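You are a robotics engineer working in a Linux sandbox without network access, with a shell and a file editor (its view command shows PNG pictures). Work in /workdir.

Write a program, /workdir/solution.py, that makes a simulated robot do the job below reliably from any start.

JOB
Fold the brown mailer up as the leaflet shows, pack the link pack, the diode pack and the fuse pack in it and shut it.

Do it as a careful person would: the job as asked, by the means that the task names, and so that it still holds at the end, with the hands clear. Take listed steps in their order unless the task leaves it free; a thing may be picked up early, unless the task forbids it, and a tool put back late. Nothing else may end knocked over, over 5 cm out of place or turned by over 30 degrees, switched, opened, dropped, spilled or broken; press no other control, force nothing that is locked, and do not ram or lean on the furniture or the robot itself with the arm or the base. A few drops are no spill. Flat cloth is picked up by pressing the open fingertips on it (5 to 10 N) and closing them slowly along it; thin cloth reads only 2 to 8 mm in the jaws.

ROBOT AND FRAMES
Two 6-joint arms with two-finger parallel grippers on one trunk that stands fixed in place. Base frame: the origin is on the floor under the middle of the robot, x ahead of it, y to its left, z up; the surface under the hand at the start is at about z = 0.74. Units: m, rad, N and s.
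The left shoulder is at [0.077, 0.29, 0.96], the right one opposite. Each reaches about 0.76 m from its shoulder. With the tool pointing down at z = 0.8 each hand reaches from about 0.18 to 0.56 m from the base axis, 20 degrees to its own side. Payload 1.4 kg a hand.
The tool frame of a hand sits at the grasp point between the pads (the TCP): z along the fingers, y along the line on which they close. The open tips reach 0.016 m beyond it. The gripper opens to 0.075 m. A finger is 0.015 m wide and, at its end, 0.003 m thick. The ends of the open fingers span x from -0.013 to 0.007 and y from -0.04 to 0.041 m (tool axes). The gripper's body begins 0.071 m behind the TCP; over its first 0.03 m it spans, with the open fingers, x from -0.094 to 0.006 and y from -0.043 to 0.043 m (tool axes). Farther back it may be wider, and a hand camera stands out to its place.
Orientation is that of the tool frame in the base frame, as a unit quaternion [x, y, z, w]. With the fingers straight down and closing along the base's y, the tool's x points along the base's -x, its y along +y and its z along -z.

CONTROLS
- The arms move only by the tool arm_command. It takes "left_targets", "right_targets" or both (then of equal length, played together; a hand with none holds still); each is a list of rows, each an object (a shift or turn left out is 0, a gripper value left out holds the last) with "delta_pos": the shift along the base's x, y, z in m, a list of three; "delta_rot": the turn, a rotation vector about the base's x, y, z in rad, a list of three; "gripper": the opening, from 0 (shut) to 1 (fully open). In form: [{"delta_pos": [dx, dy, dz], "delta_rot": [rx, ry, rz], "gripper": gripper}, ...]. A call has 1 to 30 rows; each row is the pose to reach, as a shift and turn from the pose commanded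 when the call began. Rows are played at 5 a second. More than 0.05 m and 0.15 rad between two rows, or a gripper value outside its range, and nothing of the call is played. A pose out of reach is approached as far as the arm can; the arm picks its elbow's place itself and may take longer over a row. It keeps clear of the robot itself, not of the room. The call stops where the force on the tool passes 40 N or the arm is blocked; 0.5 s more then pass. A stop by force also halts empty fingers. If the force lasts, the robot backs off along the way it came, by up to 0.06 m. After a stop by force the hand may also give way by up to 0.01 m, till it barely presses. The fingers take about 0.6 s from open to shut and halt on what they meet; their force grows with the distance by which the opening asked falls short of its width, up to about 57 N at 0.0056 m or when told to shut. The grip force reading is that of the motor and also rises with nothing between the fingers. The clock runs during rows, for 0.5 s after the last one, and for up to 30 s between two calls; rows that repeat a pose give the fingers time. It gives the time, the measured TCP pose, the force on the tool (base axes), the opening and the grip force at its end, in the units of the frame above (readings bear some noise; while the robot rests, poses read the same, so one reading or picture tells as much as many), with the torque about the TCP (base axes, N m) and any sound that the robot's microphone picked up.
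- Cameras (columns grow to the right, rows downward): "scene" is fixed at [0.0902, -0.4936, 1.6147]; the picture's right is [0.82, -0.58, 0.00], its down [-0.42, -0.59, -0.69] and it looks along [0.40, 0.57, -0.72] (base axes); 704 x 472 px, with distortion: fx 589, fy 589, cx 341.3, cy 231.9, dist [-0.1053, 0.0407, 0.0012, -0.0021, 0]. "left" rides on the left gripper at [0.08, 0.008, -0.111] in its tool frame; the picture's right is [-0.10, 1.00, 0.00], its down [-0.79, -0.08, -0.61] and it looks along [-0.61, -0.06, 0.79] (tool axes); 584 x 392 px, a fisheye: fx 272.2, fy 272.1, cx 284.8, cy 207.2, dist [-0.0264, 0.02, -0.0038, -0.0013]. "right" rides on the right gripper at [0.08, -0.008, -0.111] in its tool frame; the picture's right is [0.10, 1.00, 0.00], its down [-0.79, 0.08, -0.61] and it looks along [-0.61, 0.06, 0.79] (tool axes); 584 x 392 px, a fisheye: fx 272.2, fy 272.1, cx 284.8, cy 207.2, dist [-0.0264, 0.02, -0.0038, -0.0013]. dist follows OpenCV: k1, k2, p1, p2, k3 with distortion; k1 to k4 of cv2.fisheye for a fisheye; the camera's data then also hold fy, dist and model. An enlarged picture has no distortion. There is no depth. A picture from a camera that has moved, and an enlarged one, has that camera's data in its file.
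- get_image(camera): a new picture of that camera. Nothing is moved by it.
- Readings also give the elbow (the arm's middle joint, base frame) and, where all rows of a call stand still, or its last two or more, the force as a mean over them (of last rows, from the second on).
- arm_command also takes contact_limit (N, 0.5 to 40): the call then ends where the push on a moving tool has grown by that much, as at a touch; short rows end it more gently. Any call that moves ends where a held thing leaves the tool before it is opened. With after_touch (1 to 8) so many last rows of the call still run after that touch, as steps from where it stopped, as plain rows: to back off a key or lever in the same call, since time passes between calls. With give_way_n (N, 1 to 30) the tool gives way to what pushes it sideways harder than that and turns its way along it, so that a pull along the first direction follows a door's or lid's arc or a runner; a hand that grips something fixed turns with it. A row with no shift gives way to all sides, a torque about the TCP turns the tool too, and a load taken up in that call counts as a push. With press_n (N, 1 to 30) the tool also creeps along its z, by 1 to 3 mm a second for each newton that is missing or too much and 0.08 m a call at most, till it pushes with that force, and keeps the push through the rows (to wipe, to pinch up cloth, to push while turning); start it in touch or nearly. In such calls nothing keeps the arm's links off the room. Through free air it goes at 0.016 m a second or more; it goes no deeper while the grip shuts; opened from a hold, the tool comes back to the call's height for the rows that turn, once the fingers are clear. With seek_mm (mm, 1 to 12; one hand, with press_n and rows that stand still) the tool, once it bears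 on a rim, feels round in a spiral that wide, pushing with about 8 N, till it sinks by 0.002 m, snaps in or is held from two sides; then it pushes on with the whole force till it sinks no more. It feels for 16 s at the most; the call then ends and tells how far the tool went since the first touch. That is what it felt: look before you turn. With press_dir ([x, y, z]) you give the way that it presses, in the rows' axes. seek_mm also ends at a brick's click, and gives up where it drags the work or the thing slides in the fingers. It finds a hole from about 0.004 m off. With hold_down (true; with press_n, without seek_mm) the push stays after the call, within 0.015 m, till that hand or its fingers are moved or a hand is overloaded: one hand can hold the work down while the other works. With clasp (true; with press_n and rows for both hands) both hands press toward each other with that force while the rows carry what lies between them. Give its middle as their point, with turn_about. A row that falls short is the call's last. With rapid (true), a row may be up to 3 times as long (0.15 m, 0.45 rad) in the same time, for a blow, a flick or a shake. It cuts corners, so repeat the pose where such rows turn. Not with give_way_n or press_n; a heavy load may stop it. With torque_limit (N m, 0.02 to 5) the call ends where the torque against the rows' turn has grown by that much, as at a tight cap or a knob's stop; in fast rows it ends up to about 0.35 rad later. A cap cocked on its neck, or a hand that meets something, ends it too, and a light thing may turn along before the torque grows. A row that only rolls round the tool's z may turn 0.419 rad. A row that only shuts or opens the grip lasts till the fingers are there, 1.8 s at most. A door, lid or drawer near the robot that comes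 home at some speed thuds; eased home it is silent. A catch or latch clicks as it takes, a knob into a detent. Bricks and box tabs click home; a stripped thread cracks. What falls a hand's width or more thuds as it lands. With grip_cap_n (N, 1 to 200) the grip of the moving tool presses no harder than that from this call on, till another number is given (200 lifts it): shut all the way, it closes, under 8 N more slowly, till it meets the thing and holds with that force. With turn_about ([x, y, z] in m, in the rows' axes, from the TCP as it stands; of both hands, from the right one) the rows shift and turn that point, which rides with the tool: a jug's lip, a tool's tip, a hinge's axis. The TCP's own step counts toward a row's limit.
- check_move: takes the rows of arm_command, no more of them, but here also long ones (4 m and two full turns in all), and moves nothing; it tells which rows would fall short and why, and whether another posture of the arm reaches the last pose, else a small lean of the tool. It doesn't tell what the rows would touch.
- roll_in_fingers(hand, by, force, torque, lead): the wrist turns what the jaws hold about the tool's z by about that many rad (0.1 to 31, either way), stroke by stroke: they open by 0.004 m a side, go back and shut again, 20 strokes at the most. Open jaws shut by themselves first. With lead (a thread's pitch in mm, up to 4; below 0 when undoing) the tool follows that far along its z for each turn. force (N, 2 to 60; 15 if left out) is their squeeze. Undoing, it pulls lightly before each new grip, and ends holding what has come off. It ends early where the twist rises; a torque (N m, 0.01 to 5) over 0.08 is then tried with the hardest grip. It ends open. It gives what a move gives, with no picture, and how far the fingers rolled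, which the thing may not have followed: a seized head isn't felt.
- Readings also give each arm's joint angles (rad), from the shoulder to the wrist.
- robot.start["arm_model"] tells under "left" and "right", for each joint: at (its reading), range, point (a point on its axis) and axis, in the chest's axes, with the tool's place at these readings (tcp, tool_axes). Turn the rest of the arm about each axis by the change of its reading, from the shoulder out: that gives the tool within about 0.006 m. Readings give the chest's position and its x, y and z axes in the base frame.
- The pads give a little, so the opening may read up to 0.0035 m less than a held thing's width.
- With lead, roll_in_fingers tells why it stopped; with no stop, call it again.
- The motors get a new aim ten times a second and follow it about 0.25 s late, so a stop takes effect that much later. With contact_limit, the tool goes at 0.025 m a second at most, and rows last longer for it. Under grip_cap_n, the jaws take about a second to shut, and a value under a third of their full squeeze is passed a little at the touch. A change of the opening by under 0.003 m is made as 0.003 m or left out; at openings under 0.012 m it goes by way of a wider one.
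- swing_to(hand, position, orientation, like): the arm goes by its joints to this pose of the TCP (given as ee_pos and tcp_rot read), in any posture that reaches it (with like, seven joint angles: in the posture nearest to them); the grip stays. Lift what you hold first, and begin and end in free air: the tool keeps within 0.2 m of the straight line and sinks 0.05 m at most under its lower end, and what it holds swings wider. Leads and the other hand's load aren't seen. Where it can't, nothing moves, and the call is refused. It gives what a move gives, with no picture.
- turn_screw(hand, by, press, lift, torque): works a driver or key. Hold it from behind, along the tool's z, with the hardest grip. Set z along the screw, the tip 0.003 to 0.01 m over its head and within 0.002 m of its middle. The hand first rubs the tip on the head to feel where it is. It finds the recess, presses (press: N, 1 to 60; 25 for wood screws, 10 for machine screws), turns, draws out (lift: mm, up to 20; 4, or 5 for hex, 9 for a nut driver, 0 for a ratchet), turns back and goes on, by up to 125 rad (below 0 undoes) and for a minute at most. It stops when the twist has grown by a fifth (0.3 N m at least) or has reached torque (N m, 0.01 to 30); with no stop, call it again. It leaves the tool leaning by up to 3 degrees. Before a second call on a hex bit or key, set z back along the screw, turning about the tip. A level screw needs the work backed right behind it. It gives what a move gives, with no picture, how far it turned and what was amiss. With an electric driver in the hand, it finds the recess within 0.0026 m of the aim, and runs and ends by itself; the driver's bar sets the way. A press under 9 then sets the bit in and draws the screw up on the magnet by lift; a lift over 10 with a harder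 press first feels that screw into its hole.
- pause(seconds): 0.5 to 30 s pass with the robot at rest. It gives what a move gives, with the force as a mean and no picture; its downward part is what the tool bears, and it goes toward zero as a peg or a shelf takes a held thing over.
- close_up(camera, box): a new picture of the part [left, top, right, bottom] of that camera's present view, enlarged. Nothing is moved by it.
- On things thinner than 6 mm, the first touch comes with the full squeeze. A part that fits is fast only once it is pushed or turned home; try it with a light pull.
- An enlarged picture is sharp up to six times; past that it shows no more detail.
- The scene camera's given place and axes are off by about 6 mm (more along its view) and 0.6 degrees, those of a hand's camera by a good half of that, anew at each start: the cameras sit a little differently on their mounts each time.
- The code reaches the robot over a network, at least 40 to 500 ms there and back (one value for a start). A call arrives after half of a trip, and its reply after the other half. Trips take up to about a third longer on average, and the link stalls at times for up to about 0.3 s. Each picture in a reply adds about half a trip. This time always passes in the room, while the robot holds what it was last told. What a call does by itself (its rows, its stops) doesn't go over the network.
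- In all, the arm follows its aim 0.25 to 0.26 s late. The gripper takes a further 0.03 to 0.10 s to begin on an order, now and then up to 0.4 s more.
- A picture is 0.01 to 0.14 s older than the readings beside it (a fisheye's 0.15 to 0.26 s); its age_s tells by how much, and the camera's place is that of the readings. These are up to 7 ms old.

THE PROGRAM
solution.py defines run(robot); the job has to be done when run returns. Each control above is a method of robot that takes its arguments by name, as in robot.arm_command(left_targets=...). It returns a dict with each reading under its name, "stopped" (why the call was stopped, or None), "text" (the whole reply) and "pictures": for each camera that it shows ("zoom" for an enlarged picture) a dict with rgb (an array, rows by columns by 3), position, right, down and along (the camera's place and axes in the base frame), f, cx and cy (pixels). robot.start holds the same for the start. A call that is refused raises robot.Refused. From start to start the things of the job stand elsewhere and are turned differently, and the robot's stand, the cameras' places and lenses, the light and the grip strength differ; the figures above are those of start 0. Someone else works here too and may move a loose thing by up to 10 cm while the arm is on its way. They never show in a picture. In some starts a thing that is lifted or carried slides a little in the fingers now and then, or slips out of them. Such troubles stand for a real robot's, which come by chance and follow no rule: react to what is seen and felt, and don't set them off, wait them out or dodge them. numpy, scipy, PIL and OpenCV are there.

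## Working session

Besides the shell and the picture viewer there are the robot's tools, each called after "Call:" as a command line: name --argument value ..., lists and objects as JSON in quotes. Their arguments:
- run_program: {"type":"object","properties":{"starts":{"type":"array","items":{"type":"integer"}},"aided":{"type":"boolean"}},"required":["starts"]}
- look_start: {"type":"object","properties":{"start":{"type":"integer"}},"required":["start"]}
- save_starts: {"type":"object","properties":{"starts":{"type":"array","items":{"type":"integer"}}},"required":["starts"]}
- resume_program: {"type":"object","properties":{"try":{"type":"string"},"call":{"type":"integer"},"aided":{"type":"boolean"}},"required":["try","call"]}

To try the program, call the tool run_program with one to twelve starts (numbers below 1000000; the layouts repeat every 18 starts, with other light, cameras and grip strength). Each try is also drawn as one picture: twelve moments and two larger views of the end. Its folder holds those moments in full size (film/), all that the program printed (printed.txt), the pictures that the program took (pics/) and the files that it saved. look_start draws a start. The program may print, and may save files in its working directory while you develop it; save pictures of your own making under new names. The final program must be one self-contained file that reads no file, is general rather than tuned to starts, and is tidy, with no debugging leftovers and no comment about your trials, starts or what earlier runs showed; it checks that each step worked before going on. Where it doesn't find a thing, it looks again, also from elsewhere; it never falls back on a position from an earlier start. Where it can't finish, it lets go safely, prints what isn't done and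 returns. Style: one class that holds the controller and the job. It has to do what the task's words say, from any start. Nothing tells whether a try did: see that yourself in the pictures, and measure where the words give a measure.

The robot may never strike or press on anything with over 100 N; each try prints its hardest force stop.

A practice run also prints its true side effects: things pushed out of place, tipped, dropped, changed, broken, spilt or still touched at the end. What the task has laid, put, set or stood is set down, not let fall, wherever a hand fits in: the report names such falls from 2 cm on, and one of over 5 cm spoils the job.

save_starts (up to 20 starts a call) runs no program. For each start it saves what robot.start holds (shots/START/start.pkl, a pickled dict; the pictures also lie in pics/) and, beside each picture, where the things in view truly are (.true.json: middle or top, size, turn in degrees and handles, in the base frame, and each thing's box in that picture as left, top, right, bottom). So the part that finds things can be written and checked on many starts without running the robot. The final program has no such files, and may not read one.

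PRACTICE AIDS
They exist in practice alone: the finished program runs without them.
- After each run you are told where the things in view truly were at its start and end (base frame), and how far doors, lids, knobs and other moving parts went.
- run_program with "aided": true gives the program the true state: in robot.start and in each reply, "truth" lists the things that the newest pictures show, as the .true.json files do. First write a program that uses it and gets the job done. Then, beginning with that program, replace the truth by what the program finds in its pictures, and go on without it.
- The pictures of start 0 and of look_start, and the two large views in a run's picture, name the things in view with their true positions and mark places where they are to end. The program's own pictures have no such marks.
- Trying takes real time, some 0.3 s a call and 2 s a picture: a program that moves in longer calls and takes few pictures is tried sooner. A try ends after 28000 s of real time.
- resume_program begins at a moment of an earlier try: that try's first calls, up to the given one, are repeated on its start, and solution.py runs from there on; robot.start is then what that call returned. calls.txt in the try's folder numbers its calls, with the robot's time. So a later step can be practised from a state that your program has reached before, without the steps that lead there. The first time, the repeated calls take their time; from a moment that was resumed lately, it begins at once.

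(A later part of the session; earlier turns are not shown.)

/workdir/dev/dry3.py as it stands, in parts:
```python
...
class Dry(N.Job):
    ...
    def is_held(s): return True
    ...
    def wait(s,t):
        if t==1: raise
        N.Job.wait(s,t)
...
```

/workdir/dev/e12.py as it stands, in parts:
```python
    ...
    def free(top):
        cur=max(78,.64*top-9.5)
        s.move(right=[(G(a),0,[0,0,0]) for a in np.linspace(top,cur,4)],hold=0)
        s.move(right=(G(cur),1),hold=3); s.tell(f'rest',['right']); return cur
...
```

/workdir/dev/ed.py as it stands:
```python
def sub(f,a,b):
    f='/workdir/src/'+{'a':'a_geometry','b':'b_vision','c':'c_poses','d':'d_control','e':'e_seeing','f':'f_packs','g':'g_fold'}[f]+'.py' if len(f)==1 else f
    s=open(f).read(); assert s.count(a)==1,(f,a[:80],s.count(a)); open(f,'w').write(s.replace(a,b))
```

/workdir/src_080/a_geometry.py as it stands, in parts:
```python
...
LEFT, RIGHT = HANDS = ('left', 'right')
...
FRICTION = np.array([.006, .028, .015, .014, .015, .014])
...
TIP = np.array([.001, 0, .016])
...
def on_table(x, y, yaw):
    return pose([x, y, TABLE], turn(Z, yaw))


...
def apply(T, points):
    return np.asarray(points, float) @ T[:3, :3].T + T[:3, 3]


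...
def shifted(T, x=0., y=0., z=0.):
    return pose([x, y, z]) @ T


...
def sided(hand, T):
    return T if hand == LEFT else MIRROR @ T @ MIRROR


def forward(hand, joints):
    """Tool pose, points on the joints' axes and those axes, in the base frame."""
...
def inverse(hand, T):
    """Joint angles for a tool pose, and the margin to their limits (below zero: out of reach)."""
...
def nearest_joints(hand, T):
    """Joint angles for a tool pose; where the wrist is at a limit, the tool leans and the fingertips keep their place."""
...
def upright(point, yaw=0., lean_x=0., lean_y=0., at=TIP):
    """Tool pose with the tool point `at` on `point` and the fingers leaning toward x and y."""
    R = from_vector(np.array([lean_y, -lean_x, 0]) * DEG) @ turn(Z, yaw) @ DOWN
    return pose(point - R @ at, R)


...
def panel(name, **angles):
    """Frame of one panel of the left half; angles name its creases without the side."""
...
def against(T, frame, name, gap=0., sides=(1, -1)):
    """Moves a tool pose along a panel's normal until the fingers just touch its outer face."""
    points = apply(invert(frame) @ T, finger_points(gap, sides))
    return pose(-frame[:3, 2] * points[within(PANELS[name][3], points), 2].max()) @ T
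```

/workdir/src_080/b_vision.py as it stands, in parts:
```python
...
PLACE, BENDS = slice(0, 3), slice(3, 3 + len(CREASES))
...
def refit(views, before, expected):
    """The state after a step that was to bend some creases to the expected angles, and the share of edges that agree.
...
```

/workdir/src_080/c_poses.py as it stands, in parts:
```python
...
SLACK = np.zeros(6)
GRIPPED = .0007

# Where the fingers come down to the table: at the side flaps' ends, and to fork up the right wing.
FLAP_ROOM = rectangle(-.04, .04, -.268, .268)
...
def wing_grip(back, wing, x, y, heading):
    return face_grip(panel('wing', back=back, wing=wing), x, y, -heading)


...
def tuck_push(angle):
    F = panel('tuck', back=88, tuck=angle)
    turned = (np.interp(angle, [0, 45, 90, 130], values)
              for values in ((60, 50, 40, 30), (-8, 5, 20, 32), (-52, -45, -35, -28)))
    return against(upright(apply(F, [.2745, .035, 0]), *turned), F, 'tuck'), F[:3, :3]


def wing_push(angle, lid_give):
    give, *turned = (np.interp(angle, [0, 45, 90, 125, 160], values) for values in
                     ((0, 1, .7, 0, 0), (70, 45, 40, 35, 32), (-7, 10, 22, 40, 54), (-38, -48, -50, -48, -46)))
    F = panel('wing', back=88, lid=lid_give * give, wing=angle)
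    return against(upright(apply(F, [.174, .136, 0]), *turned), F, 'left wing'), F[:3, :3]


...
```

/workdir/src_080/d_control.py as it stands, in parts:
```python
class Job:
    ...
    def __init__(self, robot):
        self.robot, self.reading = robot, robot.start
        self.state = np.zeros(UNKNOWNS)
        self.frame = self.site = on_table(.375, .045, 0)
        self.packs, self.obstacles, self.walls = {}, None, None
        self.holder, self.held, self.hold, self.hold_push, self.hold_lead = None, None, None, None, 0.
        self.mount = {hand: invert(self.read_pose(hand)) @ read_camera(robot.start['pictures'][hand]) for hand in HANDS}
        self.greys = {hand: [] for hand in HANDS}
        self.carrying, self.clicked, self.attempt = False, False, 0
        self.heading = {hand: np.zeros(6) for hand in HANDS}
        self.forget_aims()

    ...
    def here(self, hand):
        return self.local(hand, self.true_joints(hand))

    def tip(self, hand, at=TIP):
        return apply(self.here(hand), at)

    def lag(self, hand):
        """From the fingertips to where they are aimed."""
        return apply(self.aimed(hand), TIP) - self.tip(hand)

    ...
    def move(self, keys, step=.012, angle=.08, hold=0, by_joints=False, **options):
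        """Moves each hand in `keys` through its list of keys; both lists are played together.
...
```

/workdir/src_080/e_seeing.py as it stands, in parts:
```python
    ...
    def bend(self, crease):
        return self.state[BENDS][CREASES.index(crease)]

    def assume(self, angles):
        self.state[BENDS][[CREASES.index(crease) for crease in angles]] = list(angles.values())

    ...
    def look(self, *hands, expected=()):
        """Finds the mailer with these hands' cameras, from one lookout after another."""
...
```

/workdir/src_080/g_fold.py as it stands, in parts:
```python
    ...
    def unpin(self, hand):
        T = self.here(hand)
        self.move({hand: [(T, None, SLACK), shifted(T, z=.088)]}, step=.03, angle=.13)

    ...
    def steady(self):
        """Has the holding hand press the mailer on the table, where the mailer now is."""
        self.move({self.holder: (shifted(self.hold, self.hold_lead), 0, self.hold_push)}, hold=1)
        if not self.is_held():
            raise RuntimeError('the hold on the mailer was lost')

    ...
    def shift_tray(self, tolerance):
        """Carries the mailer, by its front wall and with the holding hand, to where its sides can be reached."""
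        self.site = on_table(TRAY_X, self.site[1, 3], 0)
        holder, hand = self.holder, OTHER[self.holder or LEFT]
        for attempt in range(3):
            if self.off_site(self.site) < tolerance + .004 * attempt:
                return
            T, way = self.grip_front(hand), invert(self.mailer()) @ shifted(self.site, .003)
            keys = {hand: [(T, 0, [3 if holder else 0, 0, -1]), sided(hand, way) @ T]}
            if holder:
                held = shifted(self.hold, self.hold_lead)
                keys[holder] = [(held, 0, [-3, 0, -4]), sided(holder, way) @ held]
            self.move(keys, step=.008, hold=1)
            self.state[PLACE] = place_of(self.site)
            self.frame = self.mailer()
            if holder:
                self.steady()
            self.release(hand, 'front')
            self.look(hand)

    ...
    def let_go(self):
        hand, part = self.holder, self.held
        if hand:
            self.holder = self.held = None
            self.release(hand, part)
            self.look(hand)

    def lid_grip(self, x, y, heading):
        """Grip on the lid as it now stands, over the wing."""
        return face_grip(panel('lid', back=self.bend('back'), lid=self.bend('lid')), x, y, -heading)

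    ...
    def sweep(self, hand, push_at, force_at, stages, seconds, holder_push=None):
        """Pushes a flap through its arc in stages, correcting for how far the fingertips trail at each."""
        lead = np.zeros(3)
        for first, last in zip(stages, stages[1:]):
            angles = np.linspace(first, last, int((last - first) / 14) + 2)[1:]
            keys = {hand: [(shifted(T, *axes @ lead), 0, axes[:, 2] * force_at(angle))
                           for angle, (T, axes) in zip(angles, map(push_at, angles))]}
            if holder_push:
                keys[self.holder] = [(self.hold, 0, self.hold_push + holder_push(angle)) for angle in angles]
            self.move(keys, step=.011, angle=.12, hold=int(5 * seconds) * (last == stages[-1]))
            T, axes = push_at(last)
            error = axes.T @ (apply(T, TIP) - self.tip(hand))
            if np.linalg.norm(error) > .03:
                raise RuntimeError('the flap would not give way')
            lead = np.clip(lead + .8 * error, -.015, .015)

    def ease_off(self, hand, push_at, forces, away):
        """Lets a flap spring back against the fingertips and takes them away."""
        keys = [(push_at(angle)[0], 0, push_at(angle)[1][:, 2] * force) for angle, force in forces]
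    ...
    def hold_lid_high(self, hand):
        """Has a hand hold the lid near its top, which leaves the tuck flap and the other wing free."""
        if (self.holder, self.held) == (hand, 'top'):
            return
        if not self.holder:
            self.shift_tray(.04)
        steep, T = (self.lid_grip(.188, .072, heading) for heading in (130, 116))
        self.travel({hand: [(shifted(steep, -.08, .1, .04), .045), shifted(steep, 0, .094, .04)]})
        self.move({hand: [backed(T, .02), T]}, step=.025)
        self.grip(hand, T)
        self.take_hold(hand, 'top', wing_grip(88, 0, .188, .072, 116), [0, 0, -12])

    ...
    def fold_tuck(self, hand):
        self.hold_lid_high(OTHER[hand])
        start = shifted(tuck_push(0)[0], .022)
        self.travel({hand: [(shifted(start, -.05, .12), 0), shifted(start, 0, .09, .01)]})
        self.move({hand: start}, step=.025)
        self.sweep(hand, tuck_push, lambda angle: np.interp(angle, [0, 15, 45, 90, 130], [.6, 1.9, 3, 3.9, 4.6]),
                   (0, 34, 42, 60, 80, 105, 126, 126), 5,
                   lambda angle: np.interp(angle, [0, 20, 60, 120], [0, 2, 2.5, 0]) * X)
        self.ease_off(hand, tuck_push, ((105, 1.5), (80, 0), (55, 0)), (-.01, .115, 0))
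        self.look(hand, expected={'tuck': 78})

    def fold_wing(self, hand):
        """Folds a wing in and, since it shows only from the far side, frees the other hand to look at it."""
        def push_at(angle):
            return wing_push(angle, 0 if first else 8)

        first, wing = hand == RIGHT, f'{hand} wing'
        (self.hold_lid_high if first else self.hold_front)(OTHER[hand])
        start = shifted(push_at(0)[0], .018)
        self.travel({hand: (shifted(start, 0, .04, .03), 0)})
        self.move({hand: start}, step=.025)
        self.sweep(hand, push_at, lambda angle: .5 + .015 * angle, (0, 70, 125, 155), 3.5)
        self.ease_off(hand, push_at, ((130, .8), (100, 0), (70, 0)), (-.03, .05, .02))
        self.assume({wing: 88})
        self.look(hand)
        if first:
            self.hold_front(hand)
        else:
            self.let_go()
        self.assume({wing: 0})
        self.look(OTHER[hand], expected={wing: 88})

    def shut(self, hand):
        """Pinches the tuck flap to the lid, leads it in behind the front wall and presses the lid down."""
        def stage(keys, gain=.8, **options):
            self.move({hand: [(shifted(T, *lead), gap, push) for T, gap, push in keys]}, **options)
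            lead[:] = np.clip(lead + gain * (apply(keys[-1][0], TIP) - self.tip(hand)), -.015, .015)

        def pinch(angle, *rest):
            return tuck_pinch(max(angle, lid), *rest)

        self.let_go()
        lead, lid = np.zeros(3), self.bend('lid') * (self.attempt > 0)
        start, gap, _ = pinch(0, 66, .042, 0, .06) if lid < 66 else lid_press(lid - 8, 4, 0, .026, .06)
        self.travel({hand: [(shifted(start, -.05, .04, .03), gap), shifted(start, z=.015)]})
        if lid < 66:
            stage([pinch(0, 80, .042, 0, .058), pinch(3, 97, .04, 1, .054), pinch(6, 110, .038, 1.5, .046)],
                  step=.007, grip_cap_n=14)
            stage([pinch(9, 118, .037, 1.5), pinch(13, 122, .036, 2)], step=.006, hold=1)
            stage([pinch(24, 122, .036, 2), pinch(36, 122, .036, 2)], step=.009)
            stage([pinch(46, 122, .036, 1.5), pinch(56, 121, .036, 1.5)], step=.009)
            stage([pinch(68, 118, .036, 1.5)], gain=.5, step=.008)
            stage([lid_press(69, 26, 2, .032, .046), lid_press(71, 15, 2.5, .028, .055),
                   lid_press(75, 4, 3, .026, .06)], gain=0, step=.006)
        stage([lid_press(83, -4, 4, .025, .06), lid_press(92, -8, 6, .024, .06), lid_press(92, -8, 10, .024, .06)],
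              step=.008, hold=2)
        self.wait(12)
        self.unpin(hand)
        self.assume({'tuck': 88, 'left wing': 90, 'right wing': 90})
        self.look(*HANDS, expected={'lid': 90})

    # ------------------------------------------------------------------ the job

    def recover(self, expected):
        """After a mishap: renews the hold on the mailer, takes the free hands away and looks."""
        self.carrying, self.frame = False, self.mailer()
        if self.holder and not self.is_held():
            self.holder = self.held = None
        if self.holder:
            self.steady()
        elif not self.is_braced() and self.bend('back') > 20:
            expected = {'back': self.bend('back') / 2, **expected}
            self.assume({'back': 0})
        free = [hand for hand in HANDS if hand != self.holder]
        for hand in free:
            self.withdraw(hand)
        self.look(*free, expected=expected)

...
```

```bash
cd /workdir && for d in runs/077_start{36,37,39,43,45,46,52,53} runs/080_start{41,56,58,65,66,68,46,49,53,61}; do s=${d#runs/}; echo -n "$s "; python3 dev/lg.py $s 20 20 | grep " stage " | head -7 | sed -e 's/.*)e(\([-0-9,]*\)).*/(\1)/' | tr '\n' ' '; echo; done; python3 dev/lg.py 080_start58 19 20 | cut -c1-200 | sed -e 's/\[[a-z]*([-0-9,]*)[-0-9,]*\] *//g' | tail -14;  for s in 080_start58 080_start66 077_start43 080_start65; do python3 dev/lg.py $s 8 8 | cut -c1-200 | sed -e 's/\[[a-z]*([-0-9,]*)[-0-9,]*\] *//g' | head -22; done
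```

```text
077_start36 (-8,3,-3) (-1,5,1) (8,2,10) (5,-3,10) (-3,-8,-0) (10,-3,-2) (12,-3,-1) 
077_start37 (-5,6,0) (-1,4,3) (5,2,13) (0,-1,10) (-3,-3,-2) (12,-2,-0) (11,-0,-3) 
077_start39 (-6,4,-4) (0,5,0) (7,4,11) (5,-0,12) (-2,-5,-1) (10,-3,-2) (11,-2,0) 
077_start43 (-8,3,-0) (-3,4,2) (5,4,10) (2,2,9) (-5,-0,-4) (12,-0,-3) (10,1,-2) 
077_start45 (-5,5,1) (-1,6,2) (6,4,9) (3,0,10) (-5,-5,-2) (12,-2,-1) (11,-2,-1) 
077_start46 (-7,3,-4) (-0,4,0) (6,2,11) (0,-1,10) (-4,-4,-2) (14,-2,-1) (11,-1,-2) 
077_start52 (-7,2,-4) (-0,4,0) (8,2,9) (4,-2,8) (-5,-5,-3) (13,-3,-2) (10,-2,-4) 
077_start53 (-6,3,-1) (-0,5,3) (5,4,9) (2,1,8) (-2,-2,-3) (15,-0,-1) (13,0,-2) 
080_start41 (-10,1,-0) (-3,2,3) (6,0,11) (5,-3,13) (0,-7,1) (16,-3,0) (14,-2,2) 
080_start56 (-7,2,0) (-4,3,4) (9,1,10) (8,-2,11) (1,-5,0) (15,-3,-2) (14,-1,-1) 
080_start58 (-7,2,-4) (-1,3,-2) (11,2,7) (13,-6,15) (11,-13,11) (22,-8,4) (22,-8,5) 
080_start65 (-8,4,-4) (-0,6,-1) (7,5,9) (6,-0,11) (-1,-5,-1) (13,-3,-1) (13,-2,-2) 
080_start66 (-9,1,-2) (-3,2,3) (6,0,10) (2,-3,9) (-6,-5,-4) (13,-4,-1) (10,-2,-2) 
080_start68 (-8,2,-3) (-2,4,1) (7,3,9) (3,-0,9) (-2,-5,-2) (14,-2,-2) (12,-0,-3) 
080_start46 (-8,5,-4) (-2,8,-1) (6,6,9) (26,-4,31) (47,-15,55) (40,-14,20) (67,-10,34) 
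080_start49 (-3,0,1) (3,-0,6) (13,-3,14) (25,-11,29) (18,-13,18) (38,-6,19) (69,-6,33) 
080_start53 (-7,3,-4) (-0,5,-1) (7,4,9) (8,-4,15) (17,-8,22) (31,-8,21) (68,-1,30) 
080_start61 (-10,3,3) (-14,3,5) (-4,1,22) (21,-7,56) (53,-25,79) (-5,7,-10) (-12,14,-20) 
LOC v71 [ 0.373  0.032 -5.467] 0.1s 0.91 off(0,1)0.2 lfe=90/79! lo=90/94 lt=86/91 li=93/98 lw=80/75 rbe=90/80! rt=88/85 ri=91/86
LOC v72 [ 0.372  0.032 -5.517] 1.0s 0.93 off(1,2)0.2 lfe=90/82! lo=90/95 lt=86/92 lw=80/79 rfe=90/84 rbe=90/76! rt=88/85 rw=87/83
== 20 shut the lid call 390 t 797
391 shut L(58,21,200)e(2,2,-7)g60f[-8,2,-3] box(1,2)0
392 stage L(32,21,155)e(-7,2,-4)g45f[6,-1,3] lid=3 tuck=115
393 stage L(32,21,150)e(-1,3,-2)g33f[7,-2,3] lid=5 tuck=127
394 stage L(13,19,135)e(11,2,7)g36f[4,-1,3] box(-3,2)0 lid=15 tuck=134
395 stage L(-12,13,113)e(13,-6,15)g36f[4,-2,5] box(-13,-2)1 lid=32 tuck=140 lw=87
396 stage L(-22,13,83)e(11,-13,11)g39f[1,-1,8] lid=58
397 stage L(-41,20,83)e(22,-8,4)g58f[-2,2,4] box(-17,1)1 lid=66 tuck=109 lw=89 rw=89
398 stage L(-46,22,65)e(22,-8,5)g61f[-3,1,16] box(-17,2)1 lid=91 tuck=88
400 unpin L(-46,24,151)e(0,1,-3)g61f[1,0,-3]
LOC v73 [ 0.356  0.036 -4.193] 0.5s 0.97 off(-1,-1)-0.1 lfe=90/81! lt=86/92! li=93/97 rfe=90/82! rbe=90/77! rt=88/84
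END shut the lid 403 834.8  box(-1,-1)-0 lfe=90 lo=90 lt=86 li=93 lw=89 rfe=90 rbe=90 ro=90 rt=88 ri=91 rw=89
== 8 fold the right back ear call 133 t 250
134 grip_from_side L(64,139,185)e(1,1,-2)g54f[-6,-1,0] box(1,-2)0 back=85
135 grip_from_side L(62,85,104)e(-1,2,-3)g54f[-1,1,2]
136 grip L(65,83,104)e(1,-0,-3)g2.3f[0,2,4] box(0,-2)0
137 take_hold L(57,86,100)e(-2,3,-7)g2.3f[6,1,11] R(60,122,114)e(-2,-2,4)g2.0f[4,0,-3] box(-2,-3)1 back=87
138 release R(62,177,195)e(3,-1,1)g35f[0,-2,-4]
LOC v38 [0.349 0.051 1.855] 0.1s 1.00 off(-0,-0)-0.1 rw=8/4
141 steady L(56,88,100)e(-3,5,-7)g2.3f[5,1,12] box(-0,-0)-0 back=90 lid=-2
142 grip_front R(-58,62,102)e(-0,0,-2)g33f[-4,3,1]
143 grip_front R(-60,63,40)e(-2,1,-4)g33f[1,0,4]
144 grip R(-58,62,41)e(0,-0,-3)g2.3f[1,1,4]
145 shift_tray R(-16,64,41)e(-10,1,-3)g2.3f[-9,4,3] L(106,83,102)e(-10,5,-5)g2.3f[-4,-1,5] box(37,-3)-0 front=91 back=82 lid=3
146 steady L(52,90,99)e(-7,7,-8)g2.3f[7,0,14] box(-14,-0)2
147 release R(-64,62,123)e(1,-2,2)g34f[0,-1,-2] box(-14,1)2 front=87
LOC v39 [0.386 0.05  1.67 ] 0.1s 0.99 off(-1,1)0.0 rw=8/5
150 steady L(54,88,100)e(-2,5,-7)g2.3f[5,0,13] box(-1,1)0 back=92 lid=-3
151 grip_front R(-58,63,101)e(0,1,-3)g33f[-5,3,1]
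152 grip_front R(-59,64,41)e(-2,2,-3)g33f[1,0,3]
153 grip R(-57,62,42)e(0,0,-2)g2.3f[0,2,5]
154 shift_tray R(-53,62,41)e(-11,1,-3)g2.7f[-10,3,4] L(67,86,102)e(-8,6,-5)g2.3f[-4,-2,5] front=92 back=83 lid=2
155 steady L(49,90,100)e(-7,7,-7)g2.3f[6,0,14] box(-15,1)2
156 release R(-65,62,123)e(0,-3,2)g34f[0,0,-4] front=87
== 8 fold the right back ear call 120 t 251
121 grip_from_side L(65,141,184)e(3,3,-3)g55f[-6,-1,0] box(0,0)-1 back=86
122 grip_from_side L(59,86,103)e(-3,3,-4)g55f[2,1,1]
123 grip L(64,85,102)e(2,2,-5)g2.2f[0,2,2] box(1,0)-1
124 take_hold L(55,87,100)e(-4,4,-7)g2.2f[7,2,12] R(59,117,119)e(2,-1,3)g2.0f[3,0,-1] box(-2,-1)1
125 release R(61,173,202)e(2,0,3)g35f[-1,-2,-4]
LOC v32 [0.363 0.066 1.734] 0.1s 0.98 off(0,2)0.1
128 steady L(55,88,100)e(-5,5,-7)g2.2f[5,3,12] box(0,2)0 back=90 lid=-1
129 grip_front R(-60,63,101)e(-2,1,-3)g34f[-5,3,0]
130 grip_front R(-61,63,42)e(-3,1,-2)g34f[1,1,3]
131 grip R(-58,61,43)e(-1,-1,-1)g2.5f[1,1,5]
132 shift_tray R(-30,66,43)e(-10,-1,-1)g2.5f[-10,3,5] L(92,79,101)e(-9,5,-6)g2.2f[-4,1,4] box(25,-5)-1 front=91 back=82 lid=3
133 steady L(50,89,98)e(-9,6,-8)g2.2f[5,2,13] box(-12,1)1
134 release R(-63,61,125)e(2,-0,3)g34f[-1,0,-3] front=87
LOC v33 [0.387 0.06  1.163] 0.1s 0.98 off(1,1)-0.3
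138 steady L(54,87,100)e(-3,4,-7)g2.2f[6,1,12] box(1,1)-0 back=91 lid=-2
139 fold_back_ear R(71,177,56)e(-8,5,-7)g0.0f[-9,0,1]
140 fold_back_ear R(81,129,8)e(-8,2,-5)g0.0f[-8,2,3] box(-0,1)-0
142 fold_back_ear R(36,70,23)e(4,-1,6)g0.0f[-3,2,4] box(-1,1)-1 rbe=9
143 fold_back_ear R(20,174,76)e(-5,4,-1)g0.0f[-1,-2,-4] rbe=15
LOC v34 [0.385 0.06  0.775] 0.2s 0.98 off(1,1)-1.0 lid=-2/1 lw=1/-3
147 steady L(60,87,98)e(-0,4,-9)g2.2f[0,0,17] box(1,1)-1 back=87 lid=1
== 8 fold the right back ear call 140 t 294
141 grip_from_side L(64,139,184)e(2,1,-3)g55f[-6,-1,-1] box(2,-0)1 back=87 rw=7
142 grip_from_side L(61,83,106)e(-0,-0,-1)g55f[4,2,0]
143 grip L(63,82,107)e(1,-1,-0)g2.4f[3,2,2]
144 take_hold L(58,84,104)e(-1,1,-3)g2.4f[7,2,14] R(58,116,125)e(-0,0,2)g2.2f[4,1,-4] back=89
145 release R(61,172,207)e(3,1,3)g35f[0,-2,-4]
LOC v38 [0.373 0.092 1.933] 0.1s 0.99 off(2,1)0.3
148 steady L(57,84,104)e(-2,1,-3)g2.4f[5,2,14] box(2,1)0
149 grip_front R(-58,65,102)e(-0,3,-2)g34f[-5,5,0]
150 grip_front R(-59,64,42)e(-1,2,-2)g34f[1,0,3]
151 grip R(-58,63,43)e(-0,1,-1)g2.7f[-1,2,5] front=88
152 shift_tray R(-43,65,43)e(-14,1,-1)g2.7f[-10,3,4] L(83,82,105)e(-9,4,-2)g2.4f[-4,1,6] box(12,0)0 front=92 back=80 lid=5
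153 steady L(51,88,103)e(-8,5,-4)g2.4f[5,3,14] box(-16,3)2
154 release R(-69,62,123)e(-0,-2,2)g34f[0,0,-4] front=87
LOC v39 [0.383 0.091 1.743] 0.1s 0.99 off(2,2)0.4
157 steady L(54,85,104)e(-0,2,-3)g2.4f[5,-1,13] box(2,2)0 back=92 lid=-1
158 grip_front R(-58,65,101)e(-1,3,-3)g34f[-4,4,0] box(1,2)-1
159 grip_front R(-59,64,41)e(-1,2,-2)g34f[1,0,4]
160 grip R(-59,64,41)e(-1,2,-3)g2.7f[0,1,6]
161 shift_tray R(-53,65,41)e(-13,3,-3)g2.7f[-10,5,5] L(69,83,105)e(-8,3,-2)g2.4f[-4,1,6] box(3,2)0 front=92 back=83 lid=3
162 steady L(48,88,103)e(-6,5,-4)g2.4f[5,3,14] box(-15,3)2
163 release R(-68,64,122)e(0,-1,0)g34f[-1,0,-3] front=87
== 8 fold the right back ear call 119 t 265
120 grip_from_side L(65,140,184)e(2,2,-2)g55f[-6,-1,-2] box(3,-1)0 back=85 rw=7
121 grip_from_side L(61,83,104)e(-3,0,-2)g55f[0,1,2] box(2,-0)0
122 grip L(66,83,104)e(2,0,-2)g2.2f[0,2,3]
123 take_hold L(59,86,101)e(0,3,-6)g2.2f[8,0,11] R(59,129,133)e(-1,-1,3)g2.2f[3,1,-2] box(-0,-1)1
124 release R(61,184,211)e(2,0,-2)g35f[-1,-2,-3]
LOC v34 [0.36  0.051 4.021] 0.1s 0.93 off(3,-0)-0.1
127 steady L(59,86,102)e(-0,3,-5)g2.2f[6,1,12] box(3,-0)-0 back=90
128 grip_front R(-59,65,100)e(-2,3,-4)g34f[-4,3,0]
129 grip_front R(-60,64,42)e(-2,2,-2)g34f[2,1,3]
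130 grip R(-58,63,42)e(-1,1,-2)g2.6f[0,3,4]
131 shift_tray R(-31,69,42)e(-12,2,-2)g2.6f[-9,2,4] L(99,73,102)e(-8,4,-5)g2.2f[-4,1,5] box(27,-7)-2 front=92 back=81 lid=5
132 steady L(52,88,101)e(-7,5,-6)g2.2f[6,2,14] box(-13,1)2
133 release R(-66,63,123)e(1,-1,1)g34f[-1,0,-4] front=87
LOC v35 [0.385 0.046 1.548] 0.1s 0.99 off(1,1)0.4 lbe=0/-3 lw=-0/-4
136 steady L(54,86,101)e(-1,3,-6)g2.2f[6,2,12] box(1,1)0 back=92 lid=-2
137 grip_front R(-59,63,100)e(-2,1,-4)g34f[-5,3,1]
138 grip_front R(-60,64,41)e(-3,2,-3)g34f[1,0,3]
139 grip R(-58,63,41)e(-1,1,-3)g2.6f[0,3,4] front=89
140 shift_tray R(-52,65,41)e(-11,3,-3)g2.4f[-10,4,4] L(70,82,103)e(-5,2,-3)g2.2f[-4,1,4] box(4,-0)-1 front=92 back=84 lid=2
141 steady L(51,87,101)e(-4,4,-6)g2.2f[7,1,13] box(-11,0)1
142 release R(-66,63,123)e(-1,-2,1)g34f[-1,0,-4] front=87
```

```bash
cd /workdir && grep -n "agreement" src/*.py | cut -c1-140; cat dev/dry3.py | head -70; cat src/f_packs.py
```

```text
src/e_seeing.py:69:        state, self.agreement = refit(views, self.state, expected)
src/e_seeing.py:70:        if self.agreement >= .6:
src/e_seeing.py:72:        return self.agreement >= .6
"""dry3.py LAYOUT [x y [trayx]] : dry run of src/*.py with stubbed vision"""
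import glob,pickle
exec(open('/workdir/dev/dry2.py').read().split("\nif __name__")[0])
ns={}; exec(''.join(open(f).read() for f in sorted(glob.glob('/workdir/src/*.py'))),ns); N=type('N',(),{k:staticmethod(v) if callable(v) and not isinstance(v,type) else v for k,v in ns.items() if not k.startswith('__')})
import os; ELSEWHERE=os.environ.get('ELSE')
class Dry(N.Job):
    def __init__(s,f,place=None): s.f=f; s.aims=[]; s.opening={h:1 for h in HANDS}; s.fixed=place; s.rec=[]; s.fakegap=None; N.Job.__init__(s,f)
    def servo_pose(s,h,q,w): s.aims.append((h,q)); s.rec.append((s.f.step,h,q,w)); return N.Job.servo_pose(s,h,q,w)
    def play(s,rows,options):
        A=[]; it=iter(s.aims)
        for row in rows:
            for h,(T,g) in row.items():
                if g is not None: s.opening[h]=min(1,g/.075)
                a=next(it,None)
                if a: A.append((*a,s.opening[h]))
        s.aims=[]; fr=s.frame; s.frame=s.mailer(); quick=len(A)>0 and getattr(s,'intravel',False)
        s.f.look(s,A[::2]+A[1::2][-1:] if len(rows[0])==1 else A,{c:s.bend(c) for c in N.CREASES} if quick else None); s.frame=fr
        N.Job.play(s,rows,options); s.clicked=True
    def travel(s,*a,**k): s.intravel=True; N.Job.travel(s,*a,**k); s.intravel=False
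    def gap(s,h): return s.fakegap or (.064 if s.f.step.startswith('lift') else .009 if s.f.step.endswith('side') and h!=s.holder else .002)
    def is_held(s): return True
    def rest(s,*hands,at=N.LOOKOUTS[0]): s.frame=s.site; s.travel({h:(at,0,N.SLACK) for h in hands},hold=2); s.frame=s.mailer()
    def view(s,h): return None
    def locate(s,views,expected):
        for c,a in expected.items(): s.state[N.BENDS][N.CREASES.index(c)]=a[0] if isinstance(a,tuple) else a
        s.frame=s.mailer(); s.nloc=getattr(s,'nloc',0)+1
        return not(ELSEWHERE and s.nloc%3 and sys._getframe(1).f_code.co_name=='look')
    def recover(s,e): raise
    def survey(s):
        T={t['name']:t for t in s.f.truth}; m=T['brown mailer']; s.state[N.PLACE]=[*m['centre'][:2],m['yaw']+90]
        for x,y,z,*t in N.SURVEY: N.Job.travel(s,{h:(N.upright([x,y,z],*t),0) for h in HANDS})
        s.true={n:[*T[n]['centre'][:2],T[n]['yaw'],N.PACKS[n][0]] for n in N.PACKS}; s.packs=dict(s.true); ns['find_pack']=lambda v,st,n,*a:s.true[n]
        G=N.GRID; y0=m['centre'][1]; s.obstacles=((G[...,0]<.2)|(G[...,1]>y0+.39)|((G[...,0]>max(.63,m['centre'][0]+.305))&(abs(G[...,1]-y0)<.2))|((G[...,1]<y0-.345)&(G[...,0]>.27)&(G[...,0]<.56)&(G[...,1]>y0-.36))|((G[...,1]<y0-.42)&(G[...,0]>.62))).astype(np.float32)
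        s.walls=N.grown(cv2.erode(s.obstacles*(G[...,0]>.25),np.ones((11,11))),.06)
        if s.fixed:
            s.state[N.PLACE]=[*s.fixed[:2],0]; s.frame=s.site=s.mailer(); s.walls*=0
            for n,p in zip(N.PACKS,((.45,-.25),(.4,-.27),(.45,.33))): s.packs[n]=s.true[n]=[*p,0,N.PACKS[n][0]]
    def clear_site(s):
        if not s.fixed: N.Job.clear_site(s); print('  site',s.site[:2,3].round(3))
    def slide(s,name,hand,press,shift):
        print('  slide',name,np.round(s.true[name][:3],2),np.round(shift,3),hand,'lean',round(np.degrees(np.arccos(-press[2,2])))); N.Job.slide(s,name,hand,press,shift)
        s.packs[name]=s.true[name]=[s.true[name][0]+shift[0],s.true[name][1]+shift[1],*s.true[name][2:]]
    def carry(s,hand,name,T):
        s.fakegap=s.packs[name][3][1]; N.Job.carry(s,hand,name,T); s.fakegap=None; s.packs[name]=s.true[name]=[*ap(s.mailer(),[.007,N.SLOTS[name],0])[:2],0,N.PACKS[name][0]]
    def withdraw(s,h): raise
    def wait(s,t):
        if t==1: raise
        N.Job.wait(s,t)
def dry(n,place=None,quiet=False,only=None):
    f=Fake2(n,quiet); j=Dry(f,place)
    if place and len(place)>2: ns['TRAY_X']=place[2]
    for name,goal,step,*a in j.steps():
        f.step=name
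        if only and not only(name,j): continue
        try: step(*a)
        except (RuntimeError,TypeError) as e: f.say('ERROR '+str(e),0)
    return f,j
if __name__=='__main__':
    f,j=dry(int(sys.argv[1]),[float(a) for a in sys.argv[2:]]); print('t',round(f.t),'calls',f.calls); pickle.dump(j.rec,open('/tmp/rec.pkl','wb'))
    # ------------------------------------------------------------------ the table and the packs

    def drag(self, keys, shifts, force, pull):
        """Presses fingertips on a flat thing and, if it is there, draws each of them over the table by its shift."""
        self.move({hand: [(shifted(T, z=.008), 0), shifted(T, z=.004), (T, 0, -2 * Z), (T, 0, -force * Z)]
                   for hand, T in keys.items()}, step=.015)
        if all(self.tip(hand)[2] > apply(T, TIP)[2] - .007 for hand, T in keys.items()):
            ends = {hand: self.tip(hand) + shifts[hand] for hand in keys}
            pushes = {hand: pull * unit(shifts[hand]) - force * Z for hand in keys}
            self.move({hand: [(T, 0, pushes[hand]), shifted(T, *shifts[hand])] for hand, T in keys.items()}, step=.008)
            for _ in range(2):
                self.move({hand: shifted(self.aimed(hand), *np.clip(ends[hand] - self.tip(hand), -.015, .015)[:2])
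                           for hand in keys}, step=.008)
        self.move({hand: [(self.here(hand), 0, SLACK), shifted(self.here(hand), z=.06)] for hand in keys}, step=.015)

    def pack_cells(self, *names):
        packs = [self.packs[name] for name in names if self.packs[name]]
        return drawn([placed([footprint(size)], *place)[0] for *place, size in packs])

    def work_room(self, x, y):
        """The cells that the blank and the fingers need for folding at this place."""
        return drawn(placed([*BLANK, FLAP_ROOM, FORK_ROOM], x, y, 0) + placed([FLAP_ROOM], TRAY_X, y, 0))

    def choose_site(self):
        """Picks the place for folding: in easy reach of both arms and clear of other things."""
        obstacles, packs = self.obstacles * (GRID[..., 0] > .25), self.pack_cells(*PACKS)

        def cost(place):
            room = self.work_room(*place)
            crowded = (obstacles * np.maximum(room, drawn(placed([ELBOW_ROOM], *place, 0)))).sum()
            return crowded + .05 * (packs * room).sum() + 200 * np.linalg.norm(np.subtract(place, (.375, .055)))

        places = [(x, y) for x in np.arange(.34, .381, .004) for y in np.arange(.01, .091, .005)]
        self.site = on_table(*min(places, key=cost), 0)

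    def clear_site(self):
        """Slides the packs out of the blank's way and the fingers'."""
        self.choose_site()
        way = [place_of(blend(self.mailer(), self.site, share)) for share in np.linspace(0, 1, 8)]
        swept = [outline for place in way for outline in placed(BLANK, *place)] + placed([BEHIND_LID], *way[-1])
        room = np.maximum(self.work_room(*self.site[:2, 3]), drawn(swept))
        for _ in range(7):
            for name in PACKS:
                self.search(name)
            crowding = {name: (self.pack_cells(name) * room).sum() for name in PACKS}
            plans = [(*self.plan_slide(name, room), name) for name in PACKS if crowding[name] > 3]
            plans = [plan for plan in plans if plan[1] is not None]
            if not plans:
                return
            _, way, name = min(plans, key=lambda plan: plan[0])
            self.slide(name, *way)

    def hand_for(self, y):
        return LEFT if y > self.site[1, 3] else RIGHT

    def grasp(self, pack):
        """A base-frame pose in which the hand on its side can take a pack by its long sides, or None."""
        x, y, yaw, _ = pack
        hand = self.hand_for(y)
        poses = [on_table(x, y, yaw + flip) @ upright([.003, 0, .007], 0, 33) for flip in (0, 180)]
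        poses = [T for T in poses if self.reachable(hand, T) and self.reachable(hand, shifted(T, z=.07))
                 and SIGN[hand] * (apply(T, CAMERA)[1] - self.site[1, 3]) > .185]
        return max(poses, key=lambda T: inverse(hand, T)[1], default=None)

    def plan_slide(self, name, room):
        """Cost and way (hand, fingertip pose, shift) of the best slide of a pack off these cells and into reach."""
        x, y, yaw, size = self.packs[name]
        hand = self.hand_for(y)
        mailer = BLANK if self.bend('back') < 45 else [footprint((.15, .24))]
        others = self.pack_cells(*set(PACKS) - {name}) + drawn(placed(mailer, *self.state[PLACE]))
        shape = stamp(placed([footprint(size, .005)], 0, 0, yaw))
        bumps = covered(self.obstacles + .3 * others, shape)
        shifts = square_grid(.2, .008).reshape(-1, 2)
        paths = on_grid(bumps, np.linspace(0, 1, 25)[:, None, None] * shifts + [x, y])
        costs = (paths.max(0) + paths[-1] + .5 * on_grid(covered(room, shape), shifts + [x, y])
                 + 60 * np.linalg.norm(shifts, axis=1)
                 + 400 * np.maximum(0, np.linalg.norm(shifts + [x, y] - SHOULDER[hand][:2], axis=1) - .56))
        heading = np.arctan2(y - SHOULDER[hand][1], x - SHOULDER[hand][0]) / DEG
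        safe = np.maximum(0, np.array(size[:2]) / 2 - [.014, .017])
        near_end = placed([np.clip(-.1 * turn(Z, heading - yaw)[:2, 0], -safe, safe)], x, y, yaw)[0]
        presses = [on_table(*spot, heading) @ upright([0, 0, size[2]], 0, lean)
                   for spot in ((x, y), near_end) for lean in (10, 20, 0, 30, 38, -10, 45)]
        presses = [T for T in presses if self.reachable(hand, T) and self.reachable(hand, shifted(T, z=.07))]
        unreached = 5 if room.any() else 100
        best = (np.inf, None)
        for cost, shift in sorted(zip(costs, map(tuple, shifts))):
            if cost >= best[0]:
                break
            nearer = np.add(shift, .015 * unit(np.array(shift)))
            press = next((T for T in presses if self.reachable(hand, shifted(T, *shift))), None)
            if press is not None:
                cost += unreached * any(self.grasp((x + dx, y + dy, yaw, size)) is None for dx, dy in (shift, nearer))
                best = min(best, (cost, (hand, press, shift) if any(shift) else None), key=lambda plan: plan[0])
        return best

    def hover(self, hand, name, T, gap):
        """Goes over a pose at a pack and looks again; gives the pose as it now is, or None if the pack has gone."""
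        self.frame, before = pose([0, 0, TABLE]), self.packs[name]
        T = invert(self.frame) @ T
        high = max(.07, min(.14, self.tip(hand)[2] - T[2, 3]))
        self.travel({hand: [(sided(hand, shifted(T, z=z)), gap) for z in (high, .07)]}, hold=2)
        self.packs[name] = now = find_pack([self.view(hand)], self.state, name)
        if now is None or np.hypot(*np.subtract(now[:2], before[:2])) > .025:
            return None
        turned = (now[2] - before[2] + 90) % 180 - 90
        T = pose([*now[:2], 0], turn(Z, turned)) @ pose([-before[0], -before[1], 0]) @ T
        return sided(hand, T) if abs(turned) < 20 else None

    def slide(self, name, hand, press, shift):
        """Draws a pack over the table with the shut fingertips on its top."""
        T = self.hover(hand, name, press, 0)
        if T is not None:
            self.drag({hand: T}, {hand: np.array([shift[0], SIGN[hand] * shift[1], 0])}, 3, 1)
            self.packs[name] = find_pack([self.view(hand)], self.state, name)
        self.rest(hand)

    def search(self, name):
        """Looks for a pack whose place isn't known, from one spot after another."""
        for T in SEARCH * 2:
            for hand in sorted(HANDS, key=lambda hand: -SIGN[hand] * SLOTS[name]):
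                if self.packs[name]:
                    return
                self.frame = self.site
                self.travel({hand: (T, 0)}, hold=2)
                self.packs[name] = find_pack([self.view(hand)], self.state, name)
                self.rest(hand)
        if not self.packs[name]:
            raise RuntimeError(f'the {name} was not found')

    def is_packed(self, name):
        x, y, _ = apply(invert(self.mailer()), [*self.packs[name][:2], TABLE])
        return abs(x) < .04 and abs(y) < .085

    def pack(self, name):
        """Puts one pack in the tray and sees that it lies there."""
        self.let_go()
        for _ in range(8):
            self.shift_tray(.05)
            self.search(name)
            if self.is_packed(name):
                return
            grasp = self.grasp(self.packs[name])
            if grasp is None:
                way = self.plan_slide(name, np.zeros(GRID.shape[:2]))[1]
                if way is None:
                    break
                self.slide(name, *way)
                continue
            hand = self.hand_for(self.packs[name][1])
            T = self.hover(hand, name, grasp, JAWS)
            try:
                if T is not None:
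                    self.carry(hand, name, T)
            except RuntimeError:
                self.carrying = False
                self.withdraw(hand)
                self.packs[name] = find_pack([self.view(hand)], self.state, name)
            self.look(hand)
        raise RuntimeError(f'the {name} could not be packed')

    def holds_pack(self, hand):
        return .012 < self.gap(hand) < .052

    def carry(self, hand, name, T):
        """Takes a pack and lays it in the tray; if that fails time and again, it is put back."""
        frame = self.frame
        self.move({hand: [shifted(T, z=.03), shifted(T, z=.012), shifted(T, z=.005), T]}, step=.02)
        self.move({hand: (T, 0)}, hold=4, grip_cap_n=22)
        for _ in range(3):
            if not self.holds_pack(hand):
                raise RuntimeError('the pack is not in the grip')
            try:
                return self.lay_in(hand, name)
            except RuntimeError:
                self.wait(1)
        self.frame = frame
        self.travel({hand: [shifted(self.here(hand), z=.08), shifted(T, z=.1)]})
        self.move({hand: [shifted(T, z=.012), shifted(T, z=.004)]}, step=.02)
        raise RuntimeError('the pack would not go in')

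    def lay_in(self, hand, name):
        y = SIGN[hand] * SLOTS[name]
        end = astride([.007, y, .0125 + .076 * abs(y)], 33, 190 * y)
        self.carrying, self.frame = True, self.mailer()
        T = self.here(hand)
        self.move({hand: shifted(T, z=.04)}, step=.02)
        self.travel({hand: [shifted(T, z=max(.04, .095 - apply(T, TIP)[2])), shifted(end, -.05, .2 - y, .095)]})
        if not self.locate([self.view(OTHER[hand])], {}):
            raise RuntimeError('the tray was not recognised')
        if not self.holds_pack(hand):
            raise RuntimeError('the pack has slipped out')
        self.travel({hand: shifted(end, -.03, -.3 * y, .095)})
        self.move({hand: [shifted(end, -.008, -.25 * y, .075), shifted(end, 0, -.15 * y, .025), shifted(end, z=.008),
                          end]}, step=.02, hold=1)
        self.carrying = False
        self.move({hand: (end, self.gap(hand) + .009)}, hold=2)
        self.move({hand: [shifted(end, z=.02), shifted(end, -.008, -.25 * y, .07), shifted(end, -.035, -.3 * y, .11)]},
                  step=.025)
        self.travel({hand: (OVER_TRAY, JAWS)}, hold=2)
        self.packs[name] = find_pack([self.view(hand)], self.state, name)
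```

```bash
cd /workdir && cat > /tmp/e1.py <<'EOF'
exec(open('/workdir/dev/ed.py').read())
sub('g','''        lead = np.zeros(3)
        for first, last in zip(stages, stages[1:]):
            angles = np.linspace(first, last, int((last - first) / 14) + 2)[1:]
            keys = {hand: [(shifted(T, *axes @ lead), 0, axes[:, 2] * force_at(angle))
                           for angle, (T, axes) in zip(angles, map(push_at, angles))]}
            if holder_push:
                keys[self.holder] = [(self.hold, 0, self.hold_push + holder_push(angle)) for angle in angles]
            self.move(keys, step=.011, angle=.12, hold=int(5 * seconds) * (last == stages[-1]))
            T, axes = push_at(last)
            error = axes.T @ (apply(T, TIP) - self.tip(hand))
            if np.linalg.norm(error) > .03:
                raise RuntimeError('the flap would not give way')
            lead = np.clip(lead + .8 * error, -.015, .015)
''','''        lead = np.zeros(3)
        for first, last in zip(stages, stages[1:]):
            for angles in (np.linspace(first, last, int((last - first) / 14) + 2)[1:], [last], [last]):
                keys = {hand: [(shifted(T, *axes @ lead), 0, axes[:, 2] * force_at(angle))
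                               for angle, (T, axes) in zip(angles, map(push_at, angles))]}
                if holder_push:
                    keys[self.holder] = [(self.hold, 0, self.hold_push + holder_push(angle)) for angle in angles]
                self.move(keys, step=.011, angle=.12, hold=int(5 * seconds) * (last == stages[-1]))
                T, axes = push_at(last)
                error = axes.T @ (apply(T, TIP) - self.tip(hand))
                if np.linalg.norm(error) > .03:
                    raise RuntimeError('the flap would not give way')
                lead = np.clip(lead + .8 * error, -.016, .016)
                if error[2] < .008:
                    break
''')
sub('g','''self.lid_grip(.188, .072, heading) for heading in (130, 116))''','''self.lid_grip(.172, .072, heading) for heading in (130, 112))''')
sub('g','''wing_grip(88, 0, .188, .072, 116)''','''wing_grip(88, 0, .172, .072, 112)''')
sub('g','''        """Has a hand hold the lid near its top, which leaves the tuck flap and the other wing free."""''','''        """Has a hand hold the lid from the side, which leaves the tuck flap and the other wing free."""''')
sub('g','''np.interp(angle, [0, 15, 45, 90, 130], [.6, 1.9, 3, 3.9, 4.6]),
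                   (0, 34, 42, 60, 80, 105, 126, 126), 5,''','''np.interp(angle, [0, 15, 45], [1, 4, 5.6]),
                   (0, 30, 42, 60, 80, 105, 127), 6,''')
sub('g','''            return wing_push(angle, 0 if first else 8)''','''            return wing_push(angle, lid_is_free=not first)''')
sub('g','''lambda angle: .5 + .015 * angle, (0, 70, 125, 155), 3.5)''','''lambda angle: .5 + .018 * angle, (0, 70, 125, 158), 3.5)''')
sub('c','''def wing_push(angle, lid_give):
    give, *turned = (np.interp(angle, [0, 45, 90, 125, 160], values) for values in
                     ((0, 1, .7, 0, 0), (70, 45, 40, 35, 32), (-7, 10, 22, 40, 54), (-38, -48, -50, -48, -46)))
    F = panel('wing', back=88, lid=lid_give * give, wing=angle)
    return against(upright(apply(F, [.174, .136, 0]), *turned), F, 'left wing'), F[:3, :3]''','''def wing_push(angle, lid_is_free):
    """Pose that touches the wing at this angle, and the wing's axes; a lid that isn't held gives way to the push."""
    give, *turned = (np.interp(angle, [0, 45, 90, 125, 160], values) for values in
                     ((0, 8, 5.5, 0, -9), (70, 45, 40, 35, 32), (-7, 10, 22, 40, 54), (-38, -48, -50, -48, -46)))
    F = panel('wing', back=88, lid=lid_is_free * give, wing=angle)
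    return against(upright(apply(F, [.174, .13, 0]), *turned), F, 'left wing'), F[:3, :3]''')
sub('c','''    F = panel('tuck', back=88, tuck=angle)
    turned = (np.interp(angle, [0, 45, 90, 130], values)
              for values in ((60, 50, 40, 30), (-8, 5, 20, 32), (-52, -45, -35, -28)))
    return against(upright(apply(F, [.2745, .035, 0]), *turned), F, 'tuck'), F[:3, :3]''','''    F = panel('tuck', back=88, tuck=angle)
    out, *turned = (np.interp(angle, [0, 45, 90, 130], values) for values in
                    ((.044, .048, .046, .044), (60, 50, 40, 30), (-8, 5, 20, 32), (-52, -45, -35, -28)))
    return against(upright(apply(F, [.2305 + out, .03, 0]), *turned), F, 'tuck'), F[:3, :3]''')
sub('g','''            self.move({hand: [(shifted(T, *lead), gap, push) for T, gap, push in keys]}, **options)
            lead[:]''','''            self.move({hand: [(shifted(T, *lead), gap, push) for T, gap, push in keys]}, **options)
            if self.lag(hand)[2] < -.017:
                self.rise_from_lid(hand)
                raise RuntimeError('the lid caught on the tray')
            lead[:]''')
sub('g','''        self.let_go()
        lead, lid = np.zeros(3), self.bend('lid') * (self.attempt > 0)
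''','''        if self.attempt and self.bend('lid') < 30:
            # This far open, only a wing can have stopped the lid.
            for side in (RIGHT, LEFT):
                self.fold_wing(side)
        self.let_go()
        lead, lid = np.zeros(3), self.bend('lid') * (self.bend('lid') > 15)
''')
sub('g','''        self.wait(12)
        self.unpin(hand)
        self.assume({'tuck': 88, 'left wing': 90, 'right wing': 90})
        self.look(*HANDS, expected={'lid': 90})
''','''        self.wait(12)
        self.rise_from_lid(hand)
        self.assume({'tuck': 88, 'left wing': 90, 'right wing': 90})
        self.look(*HANDS, expected={'lid': 90})

    def rise_from_lid(self, hand):
        """Takes a hand off the lid, high enough to clear it if it springs open."""
        T = self.here(hand)
        above = shifted(T, z=.23 - self.tip(hand)[2])
        self.move({hand: [(T, .06, SLACK)] * 2 + [above, shifted(above, -.03, .09)]}, step=.025, angle=.13)
''')
sub('g','''shifted(self.site, .003)''','''shifted(self.site, .011)''')
sub('g','''        if self.holder and not self.is_held():
            self.holder = self.held = None
        if self.holder:
            self.steady()''','''        if self.holder and not (self.is_held() and self.recognised):
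            self.holder = self.held = None
        if self.holder:
            self.steady()''')
sub('e','''        state, self.agreement = refit(views, self.state, expected)
        if self.agreement >= .6:
            self.state, self.frame = state, on_table(*state[PLACE])
        return self.agreement >= .6''','''        state, self.agreement = refit(views, self.state, expected)
        if self.agreement >= RECOGNISED:
            self.state, self.frame = state, on_table(*state[PLACE])
        return self.agreement >= RECOGNISED''')
sub('g','self.is_held() and self.recognised','self.is_held() and self.agreement >= RECOGNISED')
sub('c','GRIPPED = .0007\n','GRIPPED = .0007\nRECOGNISED = .6\n')
sub('d','self.carrying, self.clicked, self.attempt = False, False, 0','self.carrying, self.clicked, self.attempt, self.agreement = False, False, 0, 1.')
EOF
python3 /tmp/e1.py && for p in "0 .375 .03" "0 .375 .09" "0 .375 .01 .36" "0 .375 .11 .42"; do echo "-- $p"; python3 dev/dry3.py $p 2>&1 | grep -E "tuck|wing|shut|ERROR|calls" | cut -c1-170 | head -12; done
```

```text
-- 0 .375 .03
t 644 calls 249
-- 0 .375 .09
t 644 calls 249
-- 0 .375 .01 .36
t 626 calls 241
-- 0 .375 .11 .42
  !! fold the tuck flap call 201 limit right 0.000252 
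  !! fold the tuck flap call 202 ERROR the flap would not give way 0 
  !! fold the right wing call 202 near right tuck -3.08 row 0/4
  !! fold the left wing call 224 wall -1.31 row 6/7
t 622 calls 240
```

```bash
cd /workdir && cat > /tmp/r.py <<'EOF'
import glob; exec(''.join(open(f).read() for f in sorted(glob.glob('/workdir/src/[abc]*.py'))))
np.set_printoptions(precision=2,suppress=True,linewidth=150)
def info(hand,site,T,dirv):
    W=site@sided(hand,T); q,m=inverse(hand,W); Tq,p,a=forward(hand,nearest_joints(hand,W))
    lev=np.cross(a,apply(Tq,TIP)-p)
    # force at the tip that the friction lead of the three big joints amounts to, for a motion along dirv
    q2,_=inverse(hand,shifted(W,*(.002*np.array(dirv)))); sg=np.sign(q2-q)
    return f"q3={q[2]:.2f} m={m:.2f} lead={1000*(lev.T@(sg*FRICTION)).round(3)}"
for hand in (RIGHT,LEFT):
  for x,y in((.38,.05),(.395,.05),(.395,.09),(.41,.09)):
    s=on_table(x,y,0)
    print(hand,x,y,' | '.join(info(hand,s,T,[-1,0,0]) for T in(shifted(tuck_push(0)[0],.022),tuck_push(15)[0],tuck_push(42)[0])))
for hand in (LEFT,RIGHT):
  for yaw in(-10,0,10):
    for y in(.03,.09):
      W=on_table(.395,y,yaw)@sided(hand,wing_grip(88,0,.172,.072,112)); print(hand,yaw,y,*inverse(hand,W))
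EOF
python3 /tmp/r.py
```

```text
right 0.38 0.05 q3=1.10 m=0.35 lead=[-1.  2.  7.] | q3=1.43 m=0.56 lead=[-1.  1.  7.] | q3=1.66 m=0.59 lead=[-1.  1.  7.]
right 0.395 0.05 q3=0.96 m=0.25 lead=[-1.  2.  8.] | q3=1.32 m=0.53 lead=[-1.  1.  7.] | q3=1.57 m=0.61 lead=[-1.  1.  7.]
right 0.395 0.09 q3=0.88 m=0.20 lead=[-1.  2.  8.] | q3=1.26 m=0.47 lead=[-1.  1.  8.] | q3=1.50 m=0.52 lead=[-1.  1.  8.]
right 0.41 0.09 q3=0.67 m=0.09 lead=[-0.  2.  9.] | q3=1.14 m=0.38 lead=[-1.  2.  8.] | q3=1.41 m=0.53 lead=[-1.  1.  8.]
left 0.38 0.05 q3=1.12 m=0.28 lead=[-1. -4. 11.] | q3=1.46 m=0.51 lead=[-1. -1.  5.] | q3=1.72 m=0.76 lead=[-1. -1.  5.]
left 0.395 0.05 q3=0.98 m=0.22 lead=[-1. -4. 11.] | q3=1.36 m=0.47 lead=[-1. -1.  5.] | q3=1.64 m=0.73 lead=[-1. -1.  5.]
left 0.395 0.09 q3=0.93 m=0.09 lead=[-0. -4. 11.] | q3=1.33 m=0.35 lead=[-1. -4. 10.] | q3=1.63 m=0.62 lead=[-1. -1.  4.]
left 0.41 0.09 q3=0.73 m=-0.00 lead=[-0. -4. 11.] | q3=1.22 m=0.30 lead=[-1. -4. 10.] | q3=1.54 m=0.59 lead=[-1. -1.  5.]
left -10 0.03 [ 0.14  0.84  1.35  1.07  0.39 -1.67] 0.3520783168646872
left -10 0.09 [ 0.    0.92  1.23  1.42  0.43 -2.  ] 0.05688671289287539
left 0 0.03 [ 0.11  0.62  1.77  0.51  0.4  -1.27] 0.36105507936855935
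left 0 0.09 [-0.04  0.69  1.63  0.94  0.39 -1.66] 0.3518562811486858
left 10 0.03 [ 0.11  0.45  2.1   0.02  0.46 -0.9 ] 0.4281737217563912
left 10 0.09 [-0.06  0.49  1.99  0.43  0.4  -1.27] 0.36089026251251183
right -10 0.03 [ 0.27  0.47  2.12 -0.24  0.57 -0.65] 0.530982961209915
right -10 0.09 [ 0.41  0.53  2.06 -0.38  0.68 -0.49] 0.6439155611649937
right 0 0.03 [ 0.26  0.6   1.83  0.17  0.45 -0.94] 0.4170483940141682
right 0 0.09 [ 0.39  0.65  1.8  -0.05  0.53 -0.72] 0.4980523103278937
right 10 0.03 [ 0.27  0.8   1.44  0.71  0.39 -1.32] 0.3566830923834205
right 10 0.09 [ 0.39  0.81  1.44  0.43  0.43 -1.03] 0.39668972286807586
```

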